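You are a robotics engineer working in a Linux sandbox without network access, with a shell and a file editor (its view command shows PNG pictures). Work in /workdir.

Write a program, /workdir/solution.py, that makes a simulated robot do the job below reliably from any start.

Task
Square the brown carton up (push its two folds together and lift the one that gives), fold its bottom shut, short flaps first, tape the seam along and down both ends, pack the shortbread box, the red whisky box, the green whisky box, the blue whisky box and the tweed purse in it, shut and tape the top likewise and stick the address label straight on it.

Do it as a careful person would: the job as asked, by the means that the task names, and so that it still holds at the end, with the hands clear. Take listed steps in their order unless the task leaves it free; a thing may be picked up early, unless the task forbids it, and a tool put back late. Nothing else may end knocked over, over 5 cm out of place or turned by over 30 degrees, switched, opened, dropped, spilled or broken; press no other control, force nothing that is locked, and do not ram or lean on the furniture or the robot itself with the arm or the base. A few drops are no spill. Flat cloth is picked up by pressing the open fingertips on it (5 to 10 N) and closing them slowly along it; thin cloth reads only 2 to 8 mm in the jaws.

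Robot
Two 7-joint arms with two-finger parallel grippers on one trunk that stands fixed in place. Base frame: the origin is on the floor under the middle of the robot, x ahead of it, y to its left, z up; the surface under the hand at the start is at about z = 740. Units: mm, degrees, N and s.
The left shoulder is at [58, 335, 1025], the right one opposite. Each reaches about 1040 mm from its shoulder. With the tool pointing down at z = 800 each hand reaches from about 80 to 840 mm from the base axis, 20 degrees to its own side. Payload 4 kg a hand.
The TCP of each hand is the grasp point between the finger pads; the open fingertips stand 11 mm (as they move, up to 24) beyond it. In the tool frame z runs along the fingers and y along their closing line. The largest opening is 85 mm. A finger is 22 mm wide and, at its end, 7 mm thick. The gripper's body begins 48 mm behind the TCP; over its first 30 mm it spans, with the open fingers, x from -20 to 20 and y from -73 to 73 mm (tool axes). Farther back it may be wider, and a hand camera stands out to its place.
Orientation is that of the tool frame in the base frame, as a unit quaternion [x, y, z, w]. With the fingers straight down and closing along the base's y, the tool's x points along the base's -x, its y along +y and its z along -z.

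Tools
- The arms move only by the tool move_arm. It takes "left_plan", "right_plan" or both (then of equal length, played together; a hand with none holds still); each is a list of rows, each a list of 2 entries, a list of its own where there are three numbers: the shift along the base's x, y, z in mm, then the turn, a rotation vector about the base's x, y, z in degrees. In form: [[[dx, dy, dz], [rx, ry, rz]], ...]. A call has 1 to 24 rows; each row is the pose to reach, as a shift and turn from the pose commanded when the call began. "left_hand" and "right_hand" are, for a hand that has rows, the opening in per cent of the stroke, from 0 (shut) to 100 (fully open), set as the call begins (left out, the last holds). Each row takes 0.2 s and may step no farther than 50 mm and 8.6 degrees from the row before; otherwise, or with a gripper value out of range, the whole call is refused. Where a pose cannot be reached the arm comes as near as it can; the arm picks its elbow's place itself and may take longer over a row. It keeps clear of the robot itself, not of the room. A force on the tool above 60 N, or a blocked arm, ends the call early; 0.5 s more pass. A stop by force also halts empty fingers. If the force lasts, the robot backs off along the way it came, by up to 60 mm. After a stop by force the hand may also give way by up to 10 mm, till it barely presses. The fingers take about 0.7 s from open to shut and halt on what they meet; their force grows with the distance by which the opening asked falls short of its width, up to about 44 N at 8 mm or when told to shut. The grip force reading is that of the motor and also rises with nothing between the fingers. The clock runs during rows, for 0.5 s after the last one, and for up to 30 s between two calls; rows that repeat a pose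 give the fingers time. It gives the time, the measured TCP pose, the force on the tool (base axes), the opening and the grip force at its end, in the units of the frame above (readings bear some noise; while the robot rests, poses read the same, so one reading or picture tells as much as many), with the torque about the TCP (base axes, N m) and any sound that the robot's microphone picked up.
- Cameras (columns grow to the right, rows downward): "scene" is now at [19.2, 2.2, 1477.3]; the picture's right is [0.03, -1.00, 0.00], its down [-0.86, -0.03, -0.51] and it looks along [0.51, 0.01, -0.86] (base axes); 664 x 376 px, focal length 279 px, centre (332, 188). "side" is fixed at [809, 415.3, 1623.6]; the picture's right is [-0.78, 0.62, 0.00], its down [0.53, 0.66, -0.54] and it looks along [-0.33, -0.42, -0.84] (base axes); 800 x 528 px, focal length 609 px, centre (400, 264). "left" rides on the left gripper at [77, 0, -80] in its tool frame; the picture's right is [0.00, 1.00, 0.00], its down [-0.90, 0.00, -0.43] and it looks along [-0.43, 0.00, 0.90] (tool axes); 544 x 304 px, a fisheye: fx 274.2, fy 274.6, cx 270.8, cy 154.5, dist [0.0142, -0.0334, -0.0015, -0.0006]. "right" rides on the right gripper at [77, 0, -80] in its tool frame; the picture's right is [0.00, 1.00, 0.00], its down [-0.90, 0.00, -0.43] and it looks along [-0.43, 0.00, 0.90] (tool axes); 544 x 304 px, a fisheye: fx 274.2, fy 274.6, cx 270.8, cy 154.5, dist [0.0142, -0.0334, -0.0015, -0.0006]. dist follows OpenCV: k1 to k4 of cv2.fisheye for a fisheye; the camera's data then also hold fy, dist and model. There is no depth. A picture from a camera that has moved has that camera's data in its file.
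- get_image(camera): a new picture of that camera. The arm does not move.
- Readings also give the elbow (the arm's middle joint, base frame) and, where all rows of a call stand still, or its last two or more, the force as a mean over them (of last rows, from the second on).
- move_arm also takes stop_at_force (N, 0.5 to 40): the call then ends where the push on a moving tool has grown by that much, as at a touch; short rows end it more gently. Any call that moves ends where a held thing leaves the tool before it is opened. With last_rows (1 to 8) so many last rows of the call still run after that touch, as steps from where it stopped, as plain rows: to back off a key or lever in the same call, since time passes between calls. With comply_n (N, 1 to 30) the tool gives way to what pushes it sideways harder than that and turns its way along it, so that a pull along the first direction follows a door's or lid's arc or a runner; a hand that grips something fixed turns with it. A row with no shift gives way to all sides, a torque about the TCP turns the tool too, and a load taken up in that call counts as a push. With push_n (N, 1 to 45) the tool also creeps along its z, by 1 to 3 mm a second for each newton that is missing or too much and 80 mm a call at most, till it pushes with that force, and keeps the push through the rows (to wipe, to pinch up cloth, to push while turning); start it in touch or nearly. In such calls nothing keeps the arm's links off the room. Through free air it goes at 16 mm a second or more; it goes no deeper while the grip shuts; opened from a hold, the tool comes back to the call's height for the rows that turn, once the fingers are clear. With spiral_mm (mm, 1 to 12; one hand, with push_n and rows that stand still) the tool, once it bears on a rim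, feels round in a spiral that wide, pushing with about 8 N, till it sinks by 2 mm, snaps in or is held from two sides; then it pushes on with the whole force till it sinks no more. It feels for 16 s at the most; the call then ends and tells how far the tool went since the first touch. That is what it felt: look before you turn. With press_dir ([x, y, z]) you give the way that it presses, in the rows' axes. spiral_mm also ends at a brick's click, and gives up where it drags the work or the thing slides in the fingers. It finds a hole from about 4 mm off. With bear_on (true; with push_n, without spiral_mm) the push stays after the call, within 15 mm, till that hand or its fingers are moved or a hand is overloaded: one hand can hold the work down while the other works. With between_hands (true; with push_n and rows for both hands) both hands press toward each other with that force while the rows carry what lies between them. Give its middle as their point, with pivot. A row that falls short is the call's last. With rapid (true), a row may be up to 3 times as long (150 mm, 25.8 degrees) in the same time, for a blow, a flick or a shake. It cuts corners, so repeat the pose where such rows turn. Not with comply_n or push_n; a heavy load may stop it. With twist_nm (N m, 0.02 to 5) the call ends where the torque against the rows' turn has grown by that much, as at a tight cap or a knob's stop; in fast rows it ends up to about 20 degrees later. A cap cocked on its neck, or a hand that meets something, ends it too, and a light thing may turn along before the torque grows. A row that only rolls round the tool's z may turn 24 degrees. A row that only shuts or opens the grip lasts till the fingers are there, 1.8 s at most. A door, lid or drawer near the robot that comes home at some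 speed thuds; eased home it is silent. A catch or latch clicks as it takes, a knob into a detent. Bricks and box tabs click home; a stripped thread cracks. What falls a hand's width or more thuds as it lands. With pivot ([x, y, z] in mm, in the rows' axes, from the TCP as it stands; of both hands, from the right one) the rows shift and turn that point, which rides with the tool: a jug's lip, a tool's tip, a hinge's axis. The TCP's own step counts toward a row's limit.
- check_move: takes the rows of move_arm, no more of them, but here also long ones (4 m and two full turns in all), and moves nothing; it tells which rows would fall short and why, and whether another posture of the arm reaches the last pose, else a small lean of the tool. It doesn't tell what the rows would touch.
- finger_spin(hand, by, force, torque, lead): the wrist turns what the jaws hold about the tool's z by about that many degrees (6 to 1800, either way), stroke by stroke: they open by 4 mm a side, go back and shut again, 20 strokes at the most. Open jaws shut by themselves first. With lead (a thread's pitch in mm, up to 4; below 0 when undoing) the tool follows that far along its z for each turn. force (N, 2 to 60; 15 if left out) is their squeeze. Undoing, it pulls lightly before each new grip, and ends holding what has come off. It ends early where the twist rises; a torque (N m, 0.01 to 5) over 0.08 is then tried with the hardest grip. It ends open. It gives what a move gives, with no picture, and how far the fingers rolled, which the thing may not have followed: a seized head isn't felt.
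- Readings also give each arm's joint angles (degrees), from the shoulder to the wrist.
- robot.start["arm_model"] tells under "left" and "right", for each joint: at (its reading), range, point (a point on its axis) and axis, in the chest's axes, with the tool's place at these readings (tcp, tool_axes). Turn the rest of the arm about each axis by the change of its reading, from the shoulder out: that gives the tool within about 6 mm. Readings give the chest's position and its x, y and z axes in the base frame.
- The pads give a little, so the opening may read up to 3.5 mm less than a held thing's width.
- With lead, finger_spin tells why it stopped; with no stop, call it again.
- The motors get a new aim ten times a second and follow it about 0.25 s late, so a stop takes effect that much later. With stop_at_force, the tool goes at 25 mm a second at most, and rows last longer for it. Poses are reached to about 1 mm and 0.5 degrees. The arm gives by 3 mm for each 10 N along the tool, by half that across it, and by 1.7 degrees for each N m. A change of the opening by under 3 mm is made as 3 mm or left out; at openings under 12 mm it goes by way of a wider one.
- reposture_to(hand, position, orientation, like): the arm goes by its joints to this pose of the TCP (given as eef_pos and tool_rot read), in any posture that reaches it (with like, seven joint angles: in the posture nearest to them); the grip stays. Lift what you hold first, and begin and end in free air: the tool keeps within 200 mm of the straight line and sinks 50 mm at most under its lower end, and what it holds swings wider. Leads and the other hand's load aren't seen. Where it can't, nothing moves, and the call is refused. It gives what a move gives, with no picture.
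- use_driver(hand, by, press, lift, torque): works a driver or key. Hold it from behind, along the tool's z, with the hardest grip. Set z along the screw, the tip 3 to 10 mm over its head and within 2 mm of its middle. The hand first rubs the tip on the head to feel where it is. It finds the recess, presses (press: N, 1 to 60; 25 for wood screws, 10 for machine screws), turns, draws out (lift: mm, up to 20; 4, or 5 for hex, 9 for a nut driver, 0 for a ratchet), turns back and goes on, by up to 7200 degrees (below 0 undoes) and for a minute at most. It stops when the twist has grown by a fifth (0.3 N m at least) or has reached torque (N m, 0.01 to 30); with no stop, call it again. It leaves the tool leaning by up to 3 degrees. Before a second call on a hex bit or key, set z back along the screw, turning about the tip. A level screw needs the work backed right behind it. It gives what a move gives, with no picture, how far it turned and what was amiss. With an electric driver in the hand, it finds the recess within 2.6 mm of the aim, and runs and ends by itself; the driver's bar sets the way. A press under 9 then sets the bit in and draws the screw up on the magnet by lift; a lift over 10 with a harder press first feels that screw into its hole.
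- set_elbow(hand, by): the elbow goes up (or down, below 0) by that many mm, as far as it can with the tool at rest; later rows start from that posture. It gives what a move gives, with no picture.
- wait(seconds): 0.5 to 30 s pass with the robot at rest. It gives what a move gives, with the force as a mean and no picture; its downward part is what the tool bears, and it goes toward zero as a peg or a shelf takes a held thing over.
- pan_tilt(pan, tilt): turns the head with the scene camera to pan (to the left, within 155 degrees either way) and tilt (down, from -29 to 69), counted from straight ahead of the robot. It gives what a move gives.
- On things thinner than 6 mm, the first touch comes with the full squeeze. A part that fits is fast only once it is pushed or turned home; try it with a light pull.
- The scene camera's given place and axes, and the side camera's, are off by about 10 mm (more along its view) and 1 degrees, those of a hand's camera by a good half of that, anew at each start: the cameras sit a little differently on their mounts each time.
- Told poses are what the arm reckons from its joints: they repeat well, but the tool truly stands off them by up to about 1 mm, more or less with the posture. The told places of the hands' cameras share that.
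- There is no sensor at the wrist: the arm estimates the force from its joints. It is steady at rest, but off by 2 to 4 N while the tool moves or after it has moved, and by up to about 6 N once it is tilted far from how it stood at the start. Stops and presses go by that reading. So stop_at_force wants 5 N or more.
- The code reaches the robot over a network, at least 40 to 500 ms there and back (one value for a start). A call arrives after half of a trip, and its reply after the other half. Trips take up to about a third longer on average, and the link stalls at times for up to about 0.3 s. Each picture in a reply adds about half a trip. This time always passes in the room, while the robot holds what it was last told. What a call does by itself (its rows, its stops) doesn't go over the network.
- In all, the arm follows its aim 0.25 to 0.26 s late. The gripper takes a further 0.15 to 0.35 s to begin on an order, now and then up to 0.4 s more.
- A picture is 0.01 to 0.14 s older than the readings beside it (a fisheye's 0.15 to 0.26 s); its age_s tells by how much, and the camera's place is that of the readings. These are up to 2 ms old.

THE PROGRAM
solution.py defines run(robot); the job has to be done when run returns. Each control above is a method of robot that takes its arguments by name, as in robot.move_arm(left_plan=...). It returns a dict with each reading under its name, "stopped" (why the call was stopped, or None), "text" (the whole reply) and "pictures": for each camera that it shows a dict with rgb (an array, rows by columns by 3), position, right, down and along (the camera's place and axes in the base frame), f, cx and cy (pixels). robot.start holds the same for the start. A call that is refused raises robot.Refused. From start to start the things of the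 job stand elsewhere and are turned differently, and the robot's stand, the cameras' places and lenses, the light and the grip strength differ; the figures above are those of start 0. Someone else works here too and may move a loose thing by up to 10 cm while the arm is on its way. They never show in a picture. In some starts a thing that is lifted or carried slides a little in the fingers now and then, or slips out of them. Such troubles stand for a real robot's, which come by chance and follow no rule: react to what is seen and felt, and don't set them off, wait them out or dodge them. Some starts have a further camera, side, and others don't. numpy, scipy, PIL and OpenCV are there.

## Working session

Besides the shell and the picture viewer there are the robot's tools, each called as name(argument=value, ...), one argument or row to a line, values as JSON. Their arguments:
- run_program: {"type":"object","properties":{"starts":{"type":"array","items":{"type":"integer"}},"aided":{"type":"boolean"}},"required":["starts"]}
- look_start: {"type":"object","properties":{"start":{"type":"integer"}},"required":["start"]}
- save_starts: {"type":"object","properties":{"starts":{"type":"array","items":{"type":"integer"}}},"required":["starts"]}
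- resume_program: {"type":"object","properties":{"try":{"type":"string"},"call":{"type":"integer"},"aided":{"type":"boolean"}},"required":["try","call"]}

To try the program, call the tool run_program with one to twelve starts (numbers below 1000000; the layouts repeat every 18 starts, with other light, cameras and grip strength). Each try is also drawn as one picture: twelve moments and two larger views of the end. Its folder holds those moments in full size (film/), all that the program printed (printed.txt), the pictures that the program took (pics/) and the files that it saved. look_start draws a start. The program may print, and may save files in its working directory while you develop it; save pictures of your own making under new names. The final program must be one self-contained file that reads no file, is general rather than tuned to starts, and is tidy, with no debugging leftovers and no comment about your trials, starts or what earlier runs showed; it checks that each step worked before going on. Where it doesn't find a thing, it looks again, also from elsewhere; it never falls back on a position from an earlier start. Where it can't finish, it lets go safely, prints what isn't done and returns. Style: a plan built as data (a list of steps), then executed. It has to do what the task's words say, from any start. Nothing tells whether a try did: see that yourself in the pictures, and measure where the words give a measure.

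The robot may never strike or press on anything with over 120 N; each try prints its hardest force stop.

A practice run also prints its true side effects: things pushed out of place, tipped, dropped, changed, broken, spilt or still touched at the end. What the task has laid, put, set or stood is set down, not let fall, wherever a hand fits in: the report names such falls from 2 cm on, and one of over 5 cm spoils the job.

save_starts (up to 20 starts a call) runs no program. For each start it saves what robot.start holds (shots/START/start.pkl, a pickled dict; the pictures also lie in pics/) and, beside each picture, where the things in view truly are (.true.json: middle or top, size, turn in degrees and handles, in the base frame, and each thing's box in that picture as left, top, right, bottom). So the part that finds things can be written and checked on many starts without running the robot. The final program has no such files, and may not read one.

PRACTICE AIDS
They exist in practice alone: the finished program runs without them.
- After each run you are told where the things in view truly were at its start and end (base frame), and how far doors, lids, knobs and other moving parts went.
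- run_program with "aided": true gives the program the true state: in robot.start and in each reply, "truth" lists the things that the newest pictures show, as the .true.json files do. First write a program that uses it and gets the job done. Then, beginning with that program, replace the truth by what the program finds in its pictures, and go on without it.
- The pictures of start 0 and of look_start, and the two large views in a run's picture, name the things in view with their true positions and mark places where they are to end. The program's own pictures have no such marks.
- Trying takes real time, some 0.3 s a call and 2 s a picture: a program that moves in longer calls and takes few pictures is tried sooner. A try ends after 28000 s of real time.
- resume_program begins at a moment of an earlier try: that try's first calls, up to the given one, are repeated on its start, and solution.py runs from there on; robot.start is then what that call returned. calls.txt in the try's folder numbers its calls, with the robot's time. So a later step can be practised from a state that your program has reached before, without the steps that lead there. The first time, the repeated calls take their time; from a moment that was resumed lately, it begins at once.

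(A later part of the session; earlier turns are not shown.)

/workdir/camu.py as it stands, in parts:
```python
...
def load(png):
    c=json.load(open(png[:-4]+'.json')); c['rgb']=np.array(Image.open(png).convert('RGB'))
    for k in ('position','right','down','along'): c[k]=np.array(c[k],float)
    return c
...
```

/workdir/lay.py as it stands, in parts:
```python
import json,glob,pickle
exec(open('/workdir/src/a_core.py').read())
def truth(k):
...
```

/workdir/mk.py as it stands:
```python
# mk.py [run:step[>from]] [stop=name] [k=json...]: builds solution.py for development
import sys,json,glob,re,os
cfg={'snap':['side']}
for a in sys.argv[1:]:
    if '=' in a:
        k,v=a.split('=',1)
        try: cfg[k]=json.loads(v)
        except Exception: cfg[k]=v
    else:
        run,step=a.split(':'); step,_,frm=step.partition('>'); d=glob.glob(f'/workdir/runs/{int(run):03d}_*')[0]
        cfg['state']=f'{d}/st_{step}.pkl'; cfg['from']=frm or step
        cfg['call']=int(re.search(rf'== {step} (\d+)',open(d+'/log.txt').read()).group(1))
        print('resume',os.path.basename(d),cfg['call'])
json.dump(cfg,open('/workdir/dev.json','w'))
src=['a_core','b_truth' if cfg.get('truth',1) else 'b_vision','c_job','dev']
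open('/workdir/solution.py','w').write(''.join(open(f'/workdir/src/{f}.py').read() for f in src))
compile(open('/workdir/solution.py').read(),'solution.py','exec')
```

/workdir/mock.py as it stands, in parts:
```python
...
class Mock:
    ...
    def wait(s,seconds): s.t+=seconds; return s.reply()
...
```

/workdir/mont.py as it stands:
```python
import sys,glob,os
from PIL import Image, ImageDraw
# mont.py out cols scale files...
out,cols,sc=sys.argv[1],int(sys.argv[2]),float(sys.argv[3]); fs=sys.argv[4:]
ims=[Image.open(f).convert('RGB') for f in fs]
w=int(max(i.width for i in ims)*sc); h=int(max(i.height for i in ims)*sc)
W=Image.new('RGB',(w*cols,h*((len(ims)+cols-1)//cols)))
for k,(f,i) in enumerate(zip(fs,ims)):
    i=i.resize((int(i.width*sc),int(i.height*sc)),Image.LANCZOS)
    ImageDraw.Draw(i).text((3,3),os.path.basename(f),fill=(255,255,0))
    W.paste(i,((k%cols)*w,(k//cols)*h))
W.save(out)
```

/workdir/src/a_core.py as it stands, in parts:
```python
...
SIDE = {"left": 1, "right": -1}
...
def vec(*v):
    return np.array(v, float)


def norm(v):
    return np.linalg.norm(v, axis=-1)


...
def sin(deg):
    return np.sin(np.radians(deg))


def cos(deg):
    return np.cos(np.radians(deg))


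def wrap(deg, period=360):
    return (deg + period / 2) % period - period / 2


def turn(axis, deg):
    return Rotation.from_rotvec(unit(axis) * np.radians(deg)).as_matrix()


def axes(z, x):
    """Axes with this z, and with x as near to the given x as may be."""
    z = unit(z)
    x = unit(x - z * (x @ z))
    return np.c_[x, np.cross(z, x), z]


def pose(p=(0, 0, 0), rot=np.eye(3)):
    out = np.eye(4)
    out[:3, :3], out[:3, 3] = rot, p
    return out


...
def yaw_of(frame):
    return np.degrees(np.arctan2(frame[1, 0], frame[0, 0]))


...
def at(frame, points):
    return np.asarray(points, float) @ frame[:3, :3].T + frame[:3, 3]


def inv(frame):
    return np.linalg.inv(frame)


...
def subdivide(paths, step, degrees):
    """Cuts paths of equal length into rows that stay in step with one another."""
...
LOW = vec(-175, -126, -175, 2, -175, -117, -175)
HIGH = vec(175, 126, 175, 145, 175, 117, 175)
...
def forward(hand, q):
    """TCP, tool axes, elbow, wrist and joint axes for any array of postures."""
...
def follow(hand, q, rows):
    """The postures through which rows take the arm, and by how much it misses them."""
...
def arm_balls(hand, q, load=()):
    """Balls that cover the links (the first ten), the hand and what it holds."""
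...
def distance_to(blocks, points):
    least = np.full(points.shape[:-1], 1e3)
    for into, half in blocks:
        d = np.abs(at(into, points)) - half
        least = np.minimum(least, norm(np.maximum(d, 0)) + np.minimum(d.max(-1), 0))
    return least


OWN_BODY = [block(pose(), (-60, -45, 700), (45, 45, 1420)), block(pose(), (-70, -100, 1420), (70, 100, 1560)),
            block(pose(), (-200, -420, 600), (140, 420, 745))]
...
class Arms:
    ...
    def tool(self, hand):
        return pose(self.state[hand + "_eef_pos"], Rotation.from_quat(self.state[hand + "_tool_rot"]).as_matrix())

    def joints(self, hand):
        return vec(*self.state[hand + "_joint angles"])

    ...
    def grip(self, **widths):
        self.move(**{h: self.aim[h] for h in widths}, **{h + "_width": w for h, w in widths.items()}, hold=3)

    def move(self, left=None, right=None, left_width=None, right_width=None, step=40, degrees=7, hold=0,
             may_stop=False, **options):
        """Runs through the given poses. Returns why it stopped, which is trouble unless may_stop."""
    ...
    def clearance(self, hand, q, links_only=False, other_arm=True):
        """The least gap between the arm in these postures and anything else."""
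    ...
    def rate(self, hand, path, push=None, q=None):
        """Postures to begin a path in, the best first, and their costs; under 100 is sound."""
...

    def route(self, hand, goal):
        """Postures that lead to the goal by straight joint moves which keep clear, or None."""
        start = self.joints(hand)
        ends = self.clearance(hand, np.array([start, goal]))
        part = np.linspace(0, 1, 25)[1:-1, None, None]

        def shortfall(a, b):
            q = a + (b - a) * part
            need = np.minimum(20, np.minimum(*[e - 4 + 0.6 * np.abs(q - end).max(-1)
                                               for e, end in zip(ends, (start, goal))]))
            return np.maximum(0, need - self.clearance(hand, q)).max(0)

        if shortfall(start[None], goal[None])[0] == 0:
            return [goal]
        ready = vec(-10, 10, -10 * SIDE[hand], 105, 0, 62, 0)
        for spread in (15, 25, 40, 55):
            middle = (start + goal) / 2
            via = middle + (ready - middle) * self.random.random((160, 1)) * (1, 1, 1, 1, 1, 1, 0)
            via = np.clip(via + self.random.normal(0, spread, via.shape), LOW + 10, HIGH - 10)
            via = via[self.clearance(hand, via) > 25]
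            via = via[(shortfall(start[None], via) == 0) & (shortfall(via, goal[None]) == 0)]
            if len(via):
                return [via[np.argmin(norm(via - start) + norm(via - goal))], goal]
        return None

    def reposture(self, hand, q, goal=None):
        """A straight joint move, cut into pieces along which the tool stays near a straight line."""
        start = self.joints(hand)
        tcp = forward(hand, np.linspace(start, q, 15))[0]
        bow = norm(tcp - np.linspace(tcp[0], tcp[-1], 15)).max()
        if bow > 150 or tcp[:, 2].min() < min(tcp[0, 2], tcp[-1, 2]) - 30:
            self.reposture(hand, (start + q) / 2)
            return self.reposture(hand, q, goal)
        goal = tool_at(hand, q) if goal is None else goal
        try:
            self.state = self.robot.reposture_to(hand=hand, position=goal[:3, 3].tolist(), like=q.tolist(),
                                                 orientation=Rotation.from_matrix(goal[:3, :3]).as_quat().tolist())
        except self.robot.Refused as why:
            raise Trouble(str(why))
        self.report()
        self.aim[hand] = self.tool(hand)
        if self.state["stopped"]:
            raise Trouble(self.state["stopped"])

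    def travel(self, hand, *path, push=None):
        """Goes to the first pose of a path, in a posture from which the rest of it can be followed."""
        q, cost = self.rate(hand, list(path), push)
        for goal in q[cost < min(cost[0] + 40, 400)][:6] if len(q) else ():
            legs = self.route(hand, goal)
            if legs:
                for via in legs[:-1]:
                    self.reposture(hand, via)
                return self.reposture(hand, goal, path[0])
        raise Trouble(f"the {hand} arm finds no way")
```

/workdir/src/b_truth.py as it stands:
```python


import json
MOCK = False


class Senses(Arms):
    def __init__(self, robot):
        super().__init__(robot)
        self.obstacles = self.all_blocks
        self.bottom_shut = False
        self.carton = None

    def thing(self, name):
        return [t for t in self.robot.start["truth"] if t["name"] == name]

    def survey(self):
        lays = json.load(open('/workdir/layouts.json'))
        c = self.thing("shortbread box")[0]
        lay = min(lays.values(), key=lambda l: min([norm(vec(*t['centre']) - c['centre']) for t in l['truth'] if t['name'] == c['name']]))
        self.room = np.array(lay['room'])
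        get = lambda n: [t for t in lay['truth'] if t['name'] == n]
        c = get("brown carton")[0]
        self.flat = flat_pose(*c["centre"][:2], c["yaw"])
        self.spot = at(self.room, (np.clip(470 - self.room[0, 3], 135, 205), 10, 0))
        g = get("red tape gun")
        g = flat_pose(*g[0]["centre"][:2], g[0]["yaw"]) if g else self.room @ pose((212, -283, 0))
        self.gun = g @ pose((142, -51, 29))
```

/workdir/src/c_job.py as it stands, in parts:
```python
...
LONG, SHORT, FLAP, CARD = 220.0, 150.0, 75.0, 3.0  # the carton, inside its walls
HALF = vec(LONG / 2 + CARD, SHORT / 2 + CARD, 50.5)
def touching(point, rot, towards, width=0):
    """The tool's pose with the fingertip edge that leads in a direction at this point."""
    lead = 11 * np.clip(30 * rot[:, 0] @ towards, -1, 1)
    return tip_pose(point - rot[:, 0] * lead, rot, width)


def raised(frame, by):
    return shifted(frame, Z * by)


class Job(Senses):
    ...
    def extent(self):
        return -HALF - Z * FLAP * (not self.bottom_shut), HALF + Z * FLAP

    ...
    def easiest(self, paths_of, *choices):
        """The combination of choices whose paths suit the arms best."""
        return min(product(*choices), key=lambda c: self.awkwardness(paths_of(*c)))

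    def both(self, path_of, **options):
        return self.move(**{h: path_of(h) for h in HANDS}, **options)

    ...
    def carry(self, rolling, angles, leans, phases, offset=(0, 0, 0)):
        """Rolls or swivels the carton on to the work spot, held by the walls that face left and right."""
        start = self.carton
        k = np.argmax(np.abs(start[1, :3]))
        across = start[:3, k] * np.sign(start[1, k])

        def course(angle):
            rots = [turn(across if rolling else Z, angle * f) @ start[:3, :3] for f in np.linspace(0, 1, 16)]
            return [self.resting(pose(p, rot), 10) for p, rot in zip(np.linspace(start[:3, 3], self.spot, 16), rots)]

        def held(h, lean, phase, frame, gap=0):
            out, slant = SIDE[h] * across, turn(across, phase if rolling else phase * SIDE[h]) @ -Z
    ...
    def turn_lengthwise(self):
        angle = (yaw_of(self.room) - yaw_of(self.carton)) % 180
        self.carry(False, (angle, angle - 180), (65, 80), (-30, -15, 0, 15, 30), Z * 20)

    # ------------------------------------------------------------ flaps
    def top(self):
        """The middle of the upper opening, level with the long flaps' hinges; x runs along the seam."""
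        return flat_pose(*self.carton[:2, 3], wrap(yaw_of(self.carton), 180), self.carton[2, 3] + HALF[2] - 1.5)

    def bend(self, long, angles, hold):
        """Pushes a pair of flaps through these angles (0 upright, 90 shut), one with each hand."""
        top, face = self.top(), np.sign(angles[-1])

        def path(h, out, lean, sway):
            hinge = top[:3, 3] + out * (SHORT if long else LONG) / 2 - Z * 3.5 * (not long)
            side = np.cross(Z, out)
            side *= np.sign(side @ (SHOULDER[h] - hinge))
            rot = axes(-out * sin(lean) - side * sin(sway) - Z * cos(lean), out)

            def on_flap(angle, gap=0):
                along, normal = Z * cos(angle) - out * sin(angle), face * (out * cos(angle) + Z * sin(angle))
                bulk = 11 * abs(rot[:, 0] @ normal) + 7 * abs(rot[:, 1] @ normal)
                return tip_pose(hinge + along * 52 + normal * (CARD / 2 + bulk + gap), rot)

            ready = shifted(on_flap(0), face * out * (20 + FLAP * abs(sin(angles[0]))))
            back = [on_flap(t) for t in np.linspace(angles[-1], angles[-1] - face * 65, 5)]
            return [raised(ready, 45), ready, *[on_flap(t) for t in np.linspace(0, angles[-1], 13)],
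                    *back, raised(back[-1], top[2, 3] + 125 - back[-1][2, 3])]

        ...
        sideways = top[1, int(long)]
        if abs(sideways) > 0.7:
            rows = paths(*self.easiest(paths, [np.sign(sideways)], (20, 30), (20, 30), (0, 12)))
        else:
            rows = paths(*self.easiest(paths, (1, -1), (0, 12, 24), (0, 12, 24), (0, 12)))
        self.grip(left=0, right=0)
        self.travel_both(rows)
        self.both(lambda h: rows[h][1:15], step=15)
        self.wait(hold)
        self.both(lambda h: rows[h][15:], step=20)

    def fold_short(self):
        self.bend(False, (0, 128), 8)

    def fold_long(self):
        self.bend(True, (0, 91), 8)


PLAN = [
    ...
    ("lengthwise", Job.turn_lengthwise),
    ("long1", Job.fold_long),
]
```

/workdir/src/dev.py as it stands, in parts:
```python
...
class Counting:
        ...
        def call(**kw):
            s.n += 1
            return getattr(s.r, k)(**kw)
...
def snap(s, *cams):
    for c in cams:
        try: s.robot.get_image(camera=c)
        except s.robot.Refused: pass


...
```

```bash
cd /workdir && sed -n '/== bottomup/,$p' runs/026_start0/log.txt | grep -v rate | sed 's/ q .*//' | cut -c1-190; python mont.py v/m.png 2 0.75 $(ls runs/026_start0/pics/*side.png | tail -4)
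```

```text
== bottomup 23
24 l465,253,967 F1,0,-1 w85 r495,-175,953 F1,-1,2 w85 Bb0 Bw90 C[484,-22,742]y-86t0 Lb0 Lw90 Rb-0 
25 l447,202,867 F1,2,0 w85 r495,-175,953 F1,-1,1 w85 Bw90 C[484,-22,742]y-86t0 Lb0 Lw90 Rb-0 
26 l472,150,858 F1,1,-1 w85 r495,-175,953 F1,-2,0 w85 Bb0 Bw90 C[484,-22,742]y-86t0 Lb0 Lw90 Rb-0 
27 l471,150,858 F1,1,0 w85 r531,-228,902 F0,0,2 w85 Bb0 Bw90 C[484,-22,742]y-86t0 Lb0 Lw90 Rb-0 
28 l471,150,858 F1,2,0 w85 r495,-187,858 F2,-3,1 w85 Bb0 Bw90 C[484,-22,742]y-86t0 Lb0 Lw90 Rb-0 
29 l471,149,818 F2,0,0 w85 r495,-187,818 F2,0,1 w85 Bw90 C[484,-22,742]y-86t0 Lb0 Lw90 Rb-0 
30 l475,110,818 F0,3,-1 w85 r492,-148,818 F1,-5,0 w85 Bw90 C[484,-20,742]y-86t0 Fb0 Lb0 Lw90 Rb-0 
31 l475,109,818 F-1,15,1 w86 r494,-147,818 F2,-16,1 w86 Bw91 C[485,-18,742]y-86t0 Fb0 Lb0 Lw89 Rb-0 
32 l455,74,874 F-2,13,1 w86 r471,-183,875 F3,-16,0 w86 Bb0 Bw90 C[387,-61,873]y-86t90 Fb0 Lb0 Lw90 Rb-0 
33 l455,73,866 F0,10,5 w86 r471,-183,866 F1,-14,7 w86 Bw90 C[386,-61,866]y-86t90 Fb0 Lb0 Lw90 Rb-0 
34 l452,93,864 F0,-4,-2 w85 r472,-202,864 F2,0,2 w85 Bw90 C[386,-60,866]y-86t90 Lb0 Lw90 Rb-0 
35 l450,113,905 F0,-1,-1 w85 r475,-222,905 F2,-1,0 w85 Bb0 Bw90 C[386,-60,866]y-86t90 Fb0 Lb0 Lw90 Rb-0 
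== short1 36
37 l451,114,905 F0,-1,-2 w0 r475,-222,905 F2,-1,0 w0 Bw90 C[386,-60,866]y-86t90 Fb0 Lb0 Lw90 Rb-0 Rw90 
38 l458,168,993 F1,-1,-2 w0 r475,-222,905 F0,-1,2 w0 Bb0 Bw90 C[386,-60,866]y-86t90 Fb0 Lb0 Lw90 Rb-0 Rw90 
39 l452,98,1029 F-1,-1,-2 w0 r475,-222,905 F0,0,2 w0 Bb0 Bw90 C[386,-60,866]y-86t90 Fb0 Lb0 Lw90 Rb-0 Rw90 
40 l452,98,1029 F-1,-2,1 w0 r308,-342,931 F2,1,1 w0 Bb0 Bw90 C[386,-60,866]y-86t90 Fb0 Lb0 Lw90 Rb-0 Rw90 
41 l452,98,1029 F0,-1,0 w0 r473,-205,1030 F1,0,0 w0 Bb0 Bw90 C[386,-60,866]y-86t90 Fb0 Lb0 Lw90 Rb-0 Rw90 
42 l459,17,910 F1,1,5 w0 r468,-122,912 F0,2,6 w0 Bb0 Bw90 C[385,-50,866]y-86t90 Fb0 Lb121 Lw90 Rb133 Rw90 
44 l458,22,1039 F0,-2,-2 w0 r468,-128,1040 F1,-1,-2 w0 Bb0 Bw91 C[385,-50,866]y-86t90 Fb0 Lb73 Lw89 Rb80 Rw89 
== lengthwise 45
46 l458,21,1039 F0,-2,-2 w85 r468,-128,1039 F1,-1,-2 w85 Bb0 Bw91 C[385,-50,866]y-86t90 Fb0 Lb73 Lw89 Rb80 
47 l701,174,1221 F2,1,-1 w85 r468,-128,1039 F1,0,-2 w85 Bb0 Bw91 C[385,-50,866]y-86t90 Fb0 Lb73 Lw89 Rb80 
48 l449,110,934 F1,2,-1 w85 r468,-128,1039 F1,0,-1 w85 Bb0 Bw91 C[385,-50,866]y-86t90 Fb0 Lb73 Lw89 Rb80 
49 l449,110,934 F0,2,0 w85 r263,-173,1044 F1,2,0 w85 Bb0 Bw91 C[385,-50,866]y-86t90 Fb0 Lb73 Lw89 Rb80 
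50 l450,110,934 F0,1,0 w85 r477,-220,934 F-1,0,2 w85 Bb0 Bw91 C[385,-50,866]y-86t90 Fb0 Lb73 Lw89 Rb80 
51 l449,110,894 F-1,1,0 w85 r477,-220,895 F1,0,0 w85 Bb0 Bw91 C[385,-50,866]y-86t90 Fb0 Lb73 Lw89 Rb80 
52 l453,72,894 F-1,4,1 w85 r474,-180,894 F1,-1,-1 w85 Bb0 Bw91 C[388,-60,866]y-85t90 Fb0 Lb73 Lw89 Rb80 
53 l453,72,894 F-3,16,6 w86 r475,-180,894 F2,-14,1 w85 Bb0 Bw91 C[388,-60,866]y-85t90 Fb0 Lb73 Lw89 Rb80 
54 l589,-70,905 F20,5,0 w86 r339,-34,901 F-18,-5,-1 w86 Bb-2 Bw87 C[472,23,876]y171t90 Fb-4 Lb73 Lw93 Rb79 
55 l590,-72,895 F15,3,1 w85 r339,-33,894 F-12,-3,5 w85 Bb-2 Bw87 C[474,22,867]y170t90 Fb-4 Lb73 Lw93 Rb79 
56 l605,-69,891 F-2,0,0 w85 r320,-45,894 F2,0,1 w85 Bb-2 Bw87 C[472,19,866]y170t90 Fb-2 Lb73 Lw93 Rb79 
57 l629,-63,935 F0,1,0 w85 r297,-45,934 F2,1,-2 w85 Bb-2 Bw87 C[472,19,866]y170t90 Fb-2 Lb73 Lw93 Rb79 
== long1 58
59 l629,-64,935 F0,1,1 w0 r297,-45,934 F1,1,-1 w0 Bb-2 Bw87 C[472,19,866]y170t90 Fb-2 Lb73 Lw93 Rb79 
60 l467,61,1033 F2,1,0 w0 r297,-45,934 F2,1,0 w0 Bb-2 Bw87 C[472,19,866]y170t90 Fb-2 Lb73 Lw93 Rb79 
61 l467,60,1033 F2,1,0 w0 r13,-138,1101 F2,1,0 w0 Bb-2 Bw87 C[472,19,866]y170t90 Fb-2 Lb73 Lw93 Rb79 
62 l467,60,1033 F0,0,0 w0 r451,-172,1031 F1,0,0 w0 Bb-2 Bw87 C[472,19,866]y170t90 Fb-2 Lb73 Lw93 Rb79 
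63 l465,63,969 F1,7,-2 w0 r459,-120,981 F1,-4,2 w0 Bb11 Bw91 C[484,50,873]y171t92 Fb6 Lb73 Lw89 Rb79 ['stopped in row 15 (left hand): the arm was blocked']
```

View /workdir/v/m.png

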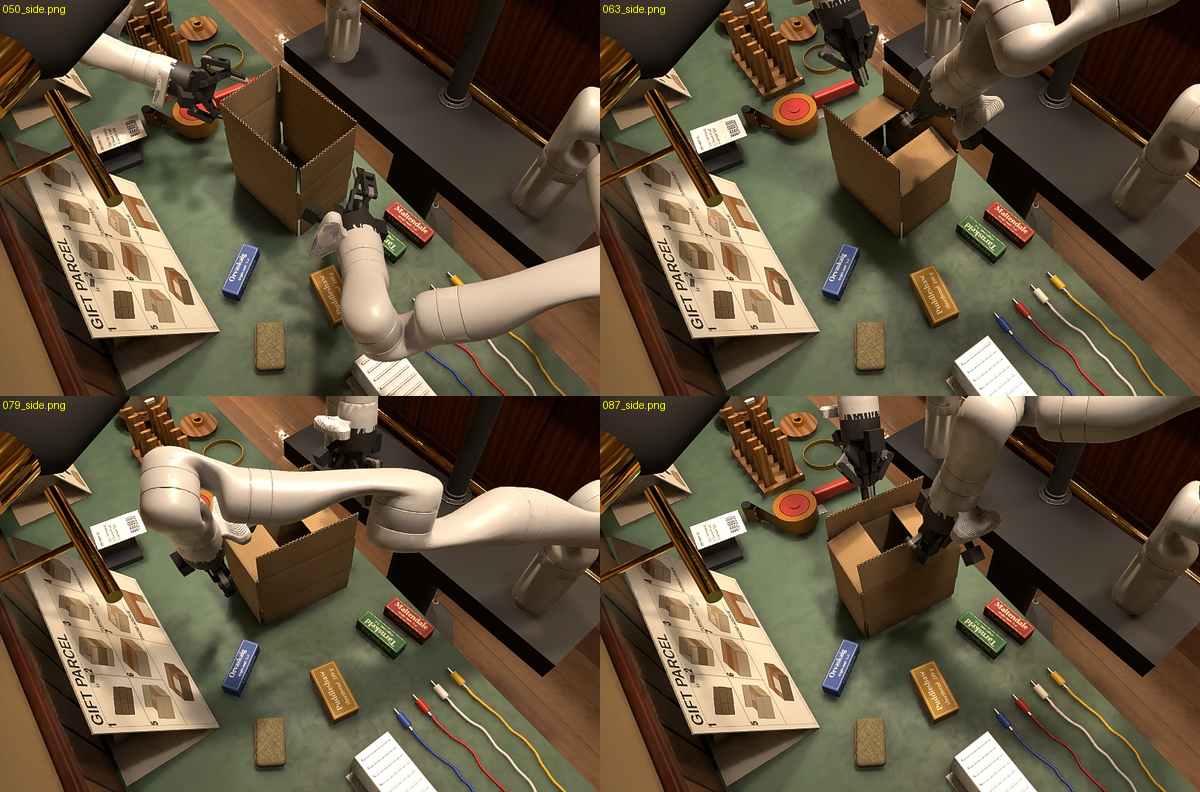

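```bash
cd /workdir && python - <<'E'
s=open('/workdir/src/c_job.py').read()
s=s.replace('''        angle = (yaw_of(self.room) - yaw_of(self.carton)) % 180
        self.carry(False, (angle, angle - 180), (65, 80), (-30, -15, 0, 15, 30), Z * 20)
''','''        self.carry(False, [wrap(40 - yaw_of(self.carton), 180)], (65, 80), (-15, 0, 15), Z * 20)
        self.carry(False, [wrap(-yaw_of(self.carton), 180)], (65, 80), (-15, 0, 15), Z * 20)
''')
s=s.replace('''        start = self.carton
        k = np''','''        self.find_carton()
        start = self.carton
        k = np''')
s=s.replace('''        top, face = self.top(), np.sign(angles[-1])
''','''        self.find_carton()
        top, face = self.top(), np.sign(angles[-1])
''')
s=s.replace('''        self.wait(hold)
        self.both(lambda h: rows[h][15:]''','''        if angles[-1] > 100:
            self.both(lambda h: self.aim[h], hold=8, push_n=13, press_dir=[0, 0, -1])
        self.wait(hold)
        self.both(lambda h: rows[h][15:]''')
s=s.replace("self.bend(False, (0, 128), 8)","self.bend(False, (0, 132), 20)")
open('/workdir/src/c_job.py','w').write(s)
s=open('/workdir/src/b_truth.py').read()
s+='''
    def find_carton(self):
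        c = [t for t in self.state.get("truth", []) if t["name"] == "brown carton"]
        if not c or MOCK: return
        c = c[0]
        old = self.carton
        new = pose(old[:3, 3], turn(Z, wrap(c["yaw"] - yaw_of(old), 180)) @ old[:3, :3]) if abs(old[2, 0]) < 0.5 else old.copy()
        if abs(old[2, 0]) > 0.5:
            new[:3, :3] = turn(Z, self.yaw_fix(c, old)) @ old[:3, :3]
        n = new[:3, 1] * np.sign(new[:3, 1] @ (old[:3, 3] - c["centre"]))
        new[:2, 3] = (c["centre"] + n * 76.5)[:2]
        print('carton off', (new - old)[:2, 3], round(wrap(c["yaw"] - yaw_of(old), 180), 1))
        self.carton = new

    def yaw_fix(self, c, old):
        print(c); return 0
'''
open('/workdir/src/b_truth.py','w').write(s)
E
python mk.py && python mock.py 2>&1 | cut -c1-220 | head -30; python mk.py 26:short1
```

```text
0 t=289 cpu=5 
1 t=307 cpu=5  bottomup{Jr=3 roomr=4}
2 t=296 cpu=5 
3 t=296 cpu=5 
5 t=288 cpu=5  bottomup{Jr=2}
6 t=286 cpu=5 
9 t=290 cpu=5 
10 t=272 cpu=5  bottomup{roomr=-2}
11 t=300 cpu=5 
12 t=274 cpu=5  bottomup{Jl=4 roomr=6}
13 t=295 cpu=5  bottomup{Jl=5}
15 t=284 cpu=5  bottomup{roomr=7}
16 t=295 cpu=5 
17 t=280 cpu=6 
resume 026_start0 36
```

resume_program(
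  try="026_start0",
  call=36,
  aided=true,
)

```text
start 0: the program ran to its end; ended at 262 s after 44 calls; force stops 0; side effects: none; picture: runs/027_start0/film.png
truly, at the start (base frame, mm): brown carton middle [483.0, -17.0, 742.0], turned -86.0 degrees; shortbread box middle [566.0, 215.0, 758.0], turned -105.0 degrees; brown carton inside top [439.0, -21.0, 818.0], turned -86.0 degrees; whisky box middle [333.0, 197.0, 758.0], turned 94.0 degrees; whisky box middle [403.0, 183.0, 758.0], turned -85.0 degrees; whisky box middle [678.0, 57.0, 758.0], turned -149.0 degrees; tweed purse middle [722.0, 212.0, 752.0], turned 54.0 degrees; address label middle [710.0, -386.0, 815.0], turned -101.0 degrees; brown carton back bottom flap middle [406.0, -173.0, 751.0], turned to 0.0 degrees (shut 90.0, open 0.0); brown carton back wall middle [495.0, -167.0, 751.0], turned to 178.0 degrees (shut 90.0, open 0.0); blue connector middle [495.0, 341.0, 748.0], turned 176.0 degrees; red connector middle [445.0, 344.0, 748.0], turned 176.0 degrees; white connector middle [395.0, 347.0, 748.0], turned 176.0 degrees; brown carton back top flap middle [583.0, -160.0, 751.0], turned to 0.0 degrees (shut 90.0, open 0.0); yellow connector middle [348.0, 350.0, 748.0], turned 176.0 degrees; red tape gun middle [486.0, -361.0, 769.0], turned -9.0 degrees
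truly, at the end (base frame, mm): brown carton middle [473.0, 21.0, 866.0], turned 177.0 degrees; shortbread box middle [566.0, 215.0, 758.0], turned -105.0 degrees; brown carton inside top [468.0, -55.0, 911.0], turned 177.0 degrees; whisky box middle [333.0, 197.0, 758.0], turned 94.0 degrees; whisky box middle [403.0, 183.0, 758.0], turned -85.0 degrees; whisky box middle [678.0, 57.0, 758.0], turned -149.0 degrees; tweed purse middle [722.0, 212.0, 752.0], turned 54.0 degrees; address label middle [710.0, -386.0, 815.0], turned -101.0 degrees; brown carton back bottom flap middle [462.0, -101.0, 940.0], turned to 52.8 degrees (shut 90.0, open 0.0); brown carton front bottom flap middle [471.0, -9.0, 940.0], turned to 52.8 degrees (shut 90.0, open 0.0); brown carton left bottom flap middle [540.0, -59.0, 914.0], turned to 88.1 degrees (shut 90.0, open 0.0); brown carton right bottom flap middle [393.0, -52.0, 913.0], turned to 90.0 degrees (shut 90.0, open 0.0); brown carton back wall middle [460.0, -132.0, 866.0], turned to 91.3 degrees (shut 90.0, open 0.0); brown carton left wall middle [578.0, -62.0, 866.0], turned to 88.7 degrees (shut 90.0, open 0.0); brown carton right wall middle [355.0, -49.0, 866.0], turned to 88.7 degrees (shut 90.0, open 0.0); brown carton front top flap middle [473.0, 21.0, 778.0], turned to -0.0 degrees (shut 90.0, open 0.0)
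truly, parts that move: brown carton back bottom flap turns from 90 (shut) to 0 (open) degrees: 0 at the start, 0 to 90.3 on the way, 52.8 at the end; brown carton back wall turns from 90 (shut) to 0 (open) degrees: 178 at the start, 45.6 to 178 on the way, 91.3 at the end; brown carton back top flap turns from 90 (shut) to 0 (open) degrees: 0 at the start, -0.4 to 1.8 on the way, 1.6 at the end; brown carton left wall turns from 90 (shut) to 0 (open) degrees: 2 at the start, 2 to 134.4 on the way, 88.7 at the end; brown carton left top flap turns from 90 (shut) to 0 (open) degrees: 0 at the start, 0 to 0 on the way, 0 at the end; brown carton left bottom flap turns from 90 (shut) to 0 (open) degrees: 0 at the start, 0 to 141.8 on the way, 88.1 at the end; brown carton front top flap turns from 90 (shut) to 0 (open) degrees: 0 at the start, -0.2 to 1.3 on the way, -0 at the end; brown carton front bottom flap turns from 90 (shut) to 0 (open) degrees: 0 at the start, 0 to 90.3 on the way, 52.8 at the end
== short1 from call 36 t=114
carton off [-0.9  0.2] 0.0
== lengthwise from call 46 t=165
carton off [0. 4.] 0.0
carton off [-3.2 -1.8] -3.0
== long1 from call 71 t=224
carton off [4.8 0.9] 0.0
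== END call 80
```

```bash
cd /workdir && cat > lg.sh <<'E'
#!/bin/bash
# lg.sh run from_call to_call [width]
awk -v a=$2 -v b=$3 '$1>=a && $1<=b && $1 ~ /^[0-9]+$/' runs/$(printf %03d $1)_*/log.txt | sed 's/ q .*//' | cut -c1-${4:-170}
E
chmod +x lg.sh; ./lg.sh 27 42 45; ./lg.sh 27 77 80
```

```text
42 l458,20,908 F0,-1,5 w0 r467,-124,908 F0,2,5 w0 Bb0 Bw90 C[386,-54,866]y-86t90 Fb0 Lb126 Lw90 Rb134 Rw90 
43 l457,21,886 F1,-2,3 w0 r467,-126,890 F2,0,3 w0 Bw90 C[386,-54,866]y-86t90 Fb0 Lb142 Lw90 Rb148 Rw90 
45 l457,20,1039 F1,2,-2 w0 r467,-126,1038 F1,0,0 w0 Bb0 Bw90 C[386,-56,866]y-86t90 Fb0 Lb86 Lw90 Rb90 Rw90 
77 l471,-20,945 F0,4,8 w0 r468,-86,945 F0,-4,9 w0 Bb90 Bw91 C[473,21,866]y177t90 Fb90 Lb90 Lw89 
79 l471,15,1039 F1,-1,-1 w0 r464,-123,1040 F0,1,0 w0 Bb53 Bw91 C[473,21,866]y177t90 Fb53 Lb88 Lw89 
```

```bash
cd /workdir
python - <<'E'
s=open('/workdir/src/c_job.py').read()
s=s.replace('''"""The middle of the upper opening, level with the long flaps' hinges; x runs along the seam."""''','''"""The middle of the upper face as it is with the flaps shut; x runs along the seam."""''')
s=s.replace("self.carton[2, 3] + HALF[2] - 1.5)","self.carton[2, 3] + HALF[2] + CARD)")
s=s.replace("/ 2 - Z * 3.5 * (not long)","/ 2 - Z * (CARD if long else 6.5)")
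s=s.replace("normal * (CARD / 2 + bulk + gap)","normal * (CARD * (face > 0) + bulk + gap)")
s=s.replace('''

PLAN =''','''
    # ------------------------------------------------------------ taping

    def take_gun(self):
        grasp = self.gun @ GUN_GRIP
        self.grip(right=55)
        self.travel("right", raised(grasp, 90), grasp)
        self.move(right=grasp, step=20)
        self.grip(right=0)
        self.load["right"] = [np.c_[at(inv(GUN_GRIP), GUN_BALLS[:, :3]), GUN_BALLS[:, 3]]]
        self.move(right=[raised(grasp, 20), raised(grasp, 150)], step=20)
        self.snap("side", "right")

    def gun_pose(self, along, height, pitch):
        """The right hand's pose with the roller at this place over the seam; the gun runs towards the robot."""
        top = self.top()
        ahead = -top[:3, 0]
        return pose(at(top, (along, 0, height)), axes(-top[:3, 1], ahead * cos(pitch) - Z * sin(pitch))) @ GUN_GRIP

    def hold_seam(self):
        top = self.top()

        def straddle(lean, side, height):
            rot = axes(top[:3, 0] * sin(lean) - Z * cos(lean), side * top[:3, 0])
            return touching(at(top, (-85, 0, height)), rot, -Z, 70)

        choice = self.easiest(lambda *c: {"left": [straddle(*c, 80), straddle(*c, 0)]}, (25, 35), (-1,))
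        self.grip(left=70)
        self.travel("left", straddle(*choice, 80), straddle(*choice, 0))
        self.move(left=[straddle(*choice, 40), straddle(*choice, 1)], step=10)
        self.move(left=self.aim["left"], hold=5, push_n=18, press_dir=[0, 0, -1], bear_on=True)

    def tape_ready(self):
        self.find_carton()
        g = self.gun_pose
        self.travel("right", g(150, 10, 78), g(130, -45, 78), g(125, 12, 78), g(-125, 12, 78), g(-155, -45, 85))
        self.hold_seam()
        self.snap("side", "scene", "left")

    def tape(self):
        g = self.gun_pose
        self.move(right=[g(150, -45, 75), g(135, -45, 75)], step=10)
        self.snap("side")
        self.move(right=g(120, -45, 75), step=3, stop_at_force=6, may_stop=True)
        self.snap("side")
        s = at(inv(self.top()), (self.tool("right") @ inv(GUN_GRIP))[:3, 3])
        print(s)
        s = s[0] - 1
        self.move(right=[g(s, -45, 75), g(s, -20, 75)], step=6)
        self.move(right=[g(s, 0, 75)], step=6)
        self.snap("side")
        self.move(right=[g(113 + (s - 113) * cos(t), 9 * sin(t), 75) for t in (30, 60, 90)], step=6)
        self.move(right=g(60, 9, 75), step=8)
        self.move(right=g(0, 9, 75), step=8)
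        self.snap("side", "left", "scene")


GUN_GRIP = pose((-187, 34.5, 2), axes(-Z, X))
GUN_BALLS = vec((0, 8, 0, 36), (-50, 30, 0, 40), (-104, 60, 0, 62), (-235, 34, 0, 22), (-280, 34, 0, 22))


PLAN =''')
s=s.replace('''    ("long1", Job.fold_long),
''','''    ("long1", Job.fold_long),
    ("gun1", Job.take_gun),
    ("ready1", Job.tape_ready),
    ("tape1", Job.tape),
''')
open('/workdir/src/c_job.py','w').write(s)
E
python mk.py && python mock.py 2>&1 | cut -c1-220 | head -30; python mk.py '27:END>gun1' gun=1
```

```text
0 t=302 cpu=7  ready1: TROUBLE the right arm finds no way [677, 384]
1 t=320 cpu=7  ready1: TROUBLE the right arm finds no way [677, 384] bottomup{Jr=3 roomr=4}
[120.  -0. -45.]
2 t=353 cpu=6 
3 t=308 cpu=8  ready1: TROUBLE the right arm finds no way [677, 384]
5 t=299 cpu=7  ready1: TROUBLE the right arm finds no way [677, 384] bottomup{Jr=2}
6 t=303 cpu=8  ready1: TROUBLE the right arm finds no way [677, 384]
9 t=308 cpu=8  ready1: TROUBLE the right arm finds no way [677, 384]
10 t=281 cpu=7  ready1: TROUBLE the right arm finds no way [677, 384] bottomup{roomr=-2}
11 t=313 cpu=8  ready1: TROUBLE the right arm finds no way [677, 384]
12 t=288 cpu=8  ready1: TROUBLE the right arm finds no way [677, 384] bottomup{Jl=4 roomr=6}
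13 t=308 cpu=8  ready1: TROUBLE the right arm finds no way [677, 384] bottomup{Jl=5}
15 t=296 cpu=7  ready1: TROUBLE the right arm finds no way [677, 384] bottomup{roomr=7}
[120.  -0. -45.]
16 t=342 cpu=7 
17 t=293 cpu=8  ready1: TROUBLE the right arm finds no way [677, 384]
resume 027_start0 80
```

```bash
cd /workdir && python mk.py && cat > /tmp/dbg.py <<'E'
import sys
sys.argv=['x','-none']
src=open('/workdir/mock.py').read().split("VERB=")[0]
exec(src)
np.set_printoptions(precision=0,suppress=True,linewidth=170)
def upto(k,stop):
    m=Mock(k); job=Job(Counting(m,0)); m.job=job
    for name,f,*args in PLAN:
        if name==stop: return m,job
        f(job,*args)
def why(job,hand,path):
    q,c=job.rate(hand,path)
    if not len(q): return 'none'
    track,miss=follow(hand,q[:1],subdivide([path],45,9)[0]); track=track[:,0]
    _,rot,e,w,_=forward(hand,track)
    m=np.minimum(track-LOW,HIGH-track).min(0)
    cen,rad=arm_balls(hand,track,job.load[hand])
    d=[(distance_to([b],cen[:,:10])-rad[:10]).min() for b in OWN_BODY+job.obstacles(hand)]
    d2=[(distance_to([b],cen[:,10:])-rad[10:]).min() for b in job.obstacles(hand)]
    return f'c={c[0]:.0f} miss={miss[0]:.0f} q0={q[0]} marg={m} clr={np.array(d)} hand={np.array(d2)} elb={e[0]} route={job.route(hand,q[0]) is not None}'
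E
cat > /tmp/d1.py <<'E'
exec(open('/tmp/dbg.py').read())
for k in (0,1,3,10):
    m,job=upto(k,'ready1'); g=job.gun_pose
    print(k,job.carton[:3,3],why(job,'right',[g(150, 10, 78), g(130, -45, 78), g(125, 12, 78), g(-125, 12, 78), g(-155, -45, 85)]))
E
python /tmp/d1.py
```

```text
0 [463. -54. 866.] c=51 miss=0 q0=[-28.  73. -71.  62. -28.  61. -93.] marg=[120.  46.  85.  11. 134.  56.  82.] clr=[323. 419. 251.  33.  42. 139.  61. 181. 129. 195. 142.] hand=[ 32.  26.  66.  53. 186. 184.  41. -98.] elb=[ 415. -520. 1147.] route=False
1 [457.   1. 866.] c=61 miss=0 q0=[-25.  75. -77.  64. -22.  53. -96.] marg=[130.  40.  79.  10. 143.  64.  79.] clr=[318. 420. 237.  33.  37. 138.  56. 176.  97. 190. 142.] hand=[ 33.  25.  66.  54. 185. 183.  41. -98.] elb=[ 430. -499. 1131.] route=False
3 [ 505. -100.  866.] c=5 miss=0 q0=[-14.  65. -20.  46. -72.  89. -83.] marg=[146.  60. 152.  20. 100.  28.  92.] clr=[283. 320. 289.  33.  94. 162. 113. 236. 134. 195. 142.] hand=[ 38.  94. 117. 124. 254. 182.  41. -98.] elb=[ 430. -419. 1205.] route=False
10 [406. 100. 866.] c=96 miss=0 q0=[ -20.   80.  -89.   75.   -8.   35. -105.] marg=[147.  40.  76.   5. 164.  82.  70.] clr=[232. 377. 241.  33.  59. 145.  75. 197.  97. 186. 142.] hand=[ 32.  28.  65.  53. 188. 186.  41. -98.] elb=[ 450. -471. 1097.] route=False
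```

```bash
cd /workdir && python - <<'E'
s=open('/workdir/src/c_job.py').read()
s=s.replace("return -HALF - Z * FLAP * (not self.bottom_shut), HALF + Z * FLAP","return -HALF - Z * self.flaps[0], HALF + Z * self.flaps[1]")
s=s.replace('''        self.bend(True, (0, 91), 8)
''','''        self.bend(True, (0, 91), 8)
        self.flaps[0] = 48
''')
s=s.replace('g(150, 10, 78), g(130, -45, 78)','g(175, 0, 78), g(130, -45, 78)')
open('/workdir/src/c_job.py','w').write(s)
s=open('/workdir/src/b_truth.py').read()
s=s.replace("self.bottom_shut = False","self.flaps = [75, 75]")
open('/workdir/src/b_truth.py','w').write(s)
E
echo "job.flaps=[48,75]" > pre.py
python mk.py && python mock.py 2>&1 | grep -v '^\[' | cut -c1-200 | head -30; python mk.py '27:END>gun1' gun=1 pre=/workdir/pre.py
```

```text
0 t=302 cpu=7  ready1: TROUBLE the right arm finds no way [678, 384]
1 t=318 cpu=7  ready1: TROUBLE the right arm finds no way [678, 384] bottomup{Jr=3 roomr=4}
2 t=307 cpu=7  ready1: TROUBLE the right arm finds no way [678, 384]
3 t=308 cpu=7  ready1: TROUBLE the right arm finds no way [678, 384]
5 t=338 cpu=5  bottomup{Jr=2} ready1{roomr=1} tape1{roomr=1}
6 t=303 cpu=7  ready1: TROUBLE the right arm finds no way [678, 384]
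9 t=307 cpu=7  ready1: TROUBLE the right arm finds no way [678, 384]
10 t=281 cpu=6  ready1: TROUBLE the right arm finds no way [678, 384] bottomup{roomr=-2}
11 t=313 cpu=7  ready1: TROUBLE the right arm finds no way [678, 384]
12 t=288 cpu=7  ready1: TROUBLE the right arm finds no way [678, 384] bottomup{Jl=4 roomr=6}
13 t=307 cpu=7  ready1: TROUBLE the right arm finds no way [678, 384] bottomup{Jl=5}
15 t=295 cpu=7  ready1: TROUBLE the right arm finds no way [678, 384] bottomup{roomr=7}
16 t=308 cpu=8  ready1: TROUBLE the right arm finds no way [678, 384]
17 t=293 cpu=8  ready1: TROUBLE the right arm finds no way [678, 384]
resume 027_start0 80
```

resume_program(
  try="027_start0",
  call=80,
  aided=true,
)

```text
start 0: the program ran to its end; ended at 277 s after 9 calls; force stops 0; side effects: tape gun is still touched; picture: runs/028_start0/film.png
truly, at the start (base frame, mm): brown carton middle [483.0, -17.0, 742.0], turned -86.0 degrees; shortbread box middle [566.0, 215.0, 758.0], turned -105.0 degrees; brown carton inside top [439.0, -21.0, 818.0], turned -86.0 degrees; whisky box middle [333.0, 197.0, 758.0], turned 94.0 degrees; whisky box middle [403.0, 183.0, 758.0], turned -85.0 degrees; whisky box middle [678.0, 57.0, 758.0], turned -149.0 degrees; tweed purse middle [722.0, 212.0, 752.0], turned 54.0 degrees; address label middle [710.0, -386.0, 815.0], turned -101.0 degrees; brown carton back bottom flap middle [406.0, -173.0, 751.0], turned to 0.0 degrees (shut 90.0, open 0.0); brown carton back wall middle [495.0, -167.0, 751.0], turned to 178.0 degrees (shut 90.0, open 0.0); blue connector middle [495.0, 341.0, 748.0], turned 176.0 degrees; red connector middle [445.0, 344.0, 748.0], turned 176.0 degrees; white connector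 middle [395.0, 347.0, 748.0], turned 176.0 degrees; brown carton back top flap middle [583.0, -160.0, 751.0], turned to 0.0 degrees (shut 90.0, open 0.0); yellow connector middle [348.0, 350.0, 748.0], turned 176.0 degrees; red tape gun middle [486.0, -361.0, 769.0], turned -9.0 degrees
truly, at the end (base frame, mm): brown carton middle [473.0, 21.0, 866.0], turned 177.0 degrees; shortbread box middle [566.0, 215.0, 758.0], turned -105.0 degrees; brown carton inside top [468.0, -55.0, 911.0], turned 177.0 degrees; whisky box middle [333.0, 197.0, 758.0], turned 94.0 degrees; whisky box middle [403.0, 183.0, 758.0], turned -85.0 degrees; whisky box middle [678.0, 57.0, 758.0], turned -149.0 degrees; tweed purse middle [722.0, 212.0, 752.0], turned 54.0 degrees; address label middle [710.0, -386.0, 815.0], turned -101.0 degrees; red tape gun middle [487.0, -360.0, 914.0], turned -9.0 degrees; brown carton front bottom flap middle [471.0, -9.0, 940.0], turned to 52.8 degrees (shut 90.0, open 0.0); brown carton back bottom flap middle [462.0, -101.0, 940.0], turned to 52.8 degrees (shut 90.0, open 0.0); oak stave middle [458.0, -487.0, 815.0], turned -4.0 degrees; brown carton left bottom flap middle [540.0, -59.0, 914.0], turned to 88.1 degrees (shut 90.0, open 0.0); brown carton right bottom flap middle [393.0, -52.0, 913.0], turned to 90.0 degrees (shut 90.0, open 0.0); oak stave middle [522.0, -491.0, 815.0], turned -4.0 degrees; oak stave middle [455.0, -524.0, 815.0], turned -4.0 degrees
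truly, parts that move: brown carton back bottom flap turns from 90 (shut) to 0 (open) degrees: 0 at the start, 0 to 90.3 on the way, 52.8 at the end; brown carton back wall turns from 90 (shut) to 0 (open) degrees: 178 at the start, 87.6 to 178 on the way, 91.3 at the end; brown carton back top flap turns from 90 (shut) to 0 (open) degrees: 0 at the start, -0.4 to 1 on the way, 0.6 at the end; brown carton left wall turns from 90 (shut) to 0 (open) degrees: 90.3 at the start, 88.2 to 92.4 on the way, 88.7 at the end; brown carton right wall turns from 90 (shut) to 0 (open) degrees: 90.3 at the start, 87.4 to 92.4 on the way, 88.7 at the end; brown carton right bottom flap turns from 90 (shut) to 0 (open) degrees: -0 at the start, -0 to 148.4 on the way, 90 at the end; brown carton left bottom flap turns from 90 (shut) to 0 (open) degrees: 0 at the start, 0 to 141.8 on the way, 88.1 at the end; brown carton left top flap turns from 90 (shut) to 0 (open) degrees: 0 at the start, 0 to 0 on the way, 0 at the end
== gun1 from call 80 t=262
== ready1 from call 88 t=275
carton off [ 1. -1.] 0.0
TROUBLE the right arm finds no way [788, 678, 384]
```

```bash
cd /workdir && python - <<'E'
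s=open('/workdir/src/a_core.py').read()
a=s.index('    def route('); b=s.index('    def reposture(')
s=s[:a]+'''    def route(self, hand, goal):
        """Postures that lead to the goal by straight joint moves which keep clear, or None."""
        ends = np.array([self.joints(hand), goal])
        end_gaps = self.clearance(hand, ends)

        def free(a, b):
            q = np.linspace(a, b, int(np.abs(a - b).max() / 6) + 4)[1:-1]
            need = np.minimum(22, (end_gaps - 4 + 0.6 * np.abs(q[..., None, :] - ends).max(-1)).min(-1))
            return (self.clearance(hand, q) >= need).all(0)

        if free(ends[0], ends[1]):
            return [goal]
        ready = vec(-10, 10, -10 * SIDE[hand], 105, 0, 62, 0)
        trees = [[[q]] for q in ends]
        for spread in (12, 20, 20, 30, 30, 40, 40, 50, 50, 50):
            seeds = [np.array([branch[-1] for branch in tree]) for tree in trees]
            a, b = (s[self.random.integers(len(s), size=150)] for s in seeds)
            via = a + (b - a) * self.random.uniform(-0.2, 1.2, (150, 1)).clip(0, 1)
            via += (ready - via) * self.random.random((150, 1)) ** 2 * (1, 1, 1, 1, 1, 1, 0)
            via = np.clip(via + self.random.normal(0, spread, via.shape), LOW + 10, HIGH - 10)
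            via = via[self.clearance(hand, via) > 25]
            if not len(via):
                continue
            nearest = [norm(via[:, None] - s).argmin(1) for s in seeds]
            linked = [free(s[n], via) for s, n in zip(seeds, nearest)]
            ways = [trees[0][nearest[0][i]] + [via[i]] + trees[1][nearest[1][i]][::-1]
                    for i in np.flatnonzero(linked[0] & linked[1])]
            if ways:
                way = min(ways, key=lambda w: norm(np.diff(w, axis=0)).sum())
                for i in range(len(way) - 2, 0, -1):
                    if free(way[i - 1], way[i + 1]):
                        del way[i]
                return way[1:]
            for tree, near, ok in zip(trees, nearest, linked):
                tree += [tree[near[i]] + [via[i]] for i in np.flatnonzero(ok)]
        return None

'''+s[b:]
s=s.replace("[:6] if len(q) else ():","[:3] if len(q) else ():")
open('/workdir/src/a_core.py','w').write(s)
s=open('/workdir/src/c_job.py').read()
s=s.replace("def gun_pose(self, along, height, pitch):","def gun_pose(self, along, height, pitch, aside=0):")
s=s.replace("at(top, (along, 0, height))","at(top, (along, -aside, height))")
s=s.replace('''self.travel("right", g(175, 0, 78), g(130, -45, 78),''','''self.travel("right", g(0, -10, 78, 140), g(155, -45, 78, 140), g(155, -45, 78), g(130, -45, 78),''')
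s=s.replace('''        self.move(right=[g(150, -45, 75), g(135''','''        self.move(right=[g(155, -45, 78, 140), g(155, -45, 78)], step=30)
        self.move(right=[g(150, -45, 75), g(135''')
open('/workdir/src/c_job.py','w').write(s)
E
python mk.py && python mock.py 2>&1 | grep -v '^\[' | cut -c1-200 | head -30; python mk.py '28:ready1' gun=1
```

```text
0 t=340 cpu=5 
1 t=347 cpu=5  bottomup{Jr=3 roomr=4}
2 t=354 cpu=5 
3 t=344 cpu=5 
5 t=332 cpu=5  bottomup{Jr=2}
6 t=344 cpu=5 
9 t=340 cpu=5 
10 t=320 cpu=5  bottomup{roomr=-2}
11 t=355 cpu=5 
12 t=323 cpu=5  bottomup{Jl=4 roomr=6}
13 t=338 cpu=5  bottomup{Jl=5}
15 t=330 cpu=5  bottomup{roomr=7}
16 t=341 cpu=5 
17 t=333 cpu=5 Traceback (most recent call last):
  File "/workdir/mk.py", line 12, in <module>
    cfg['call']=int(re.search(rf'== {step} (\d+)',open(d+'/log.txt').read()).group(1))
                    ^^^^^^^^^^^^^^^^^^^^^^^^^^^^^^^^^^^^^^^^^^^^^^^^^^^^^^^^^^^^^^
AttributeError: 'NoneType' object has no attribute 'group'
```

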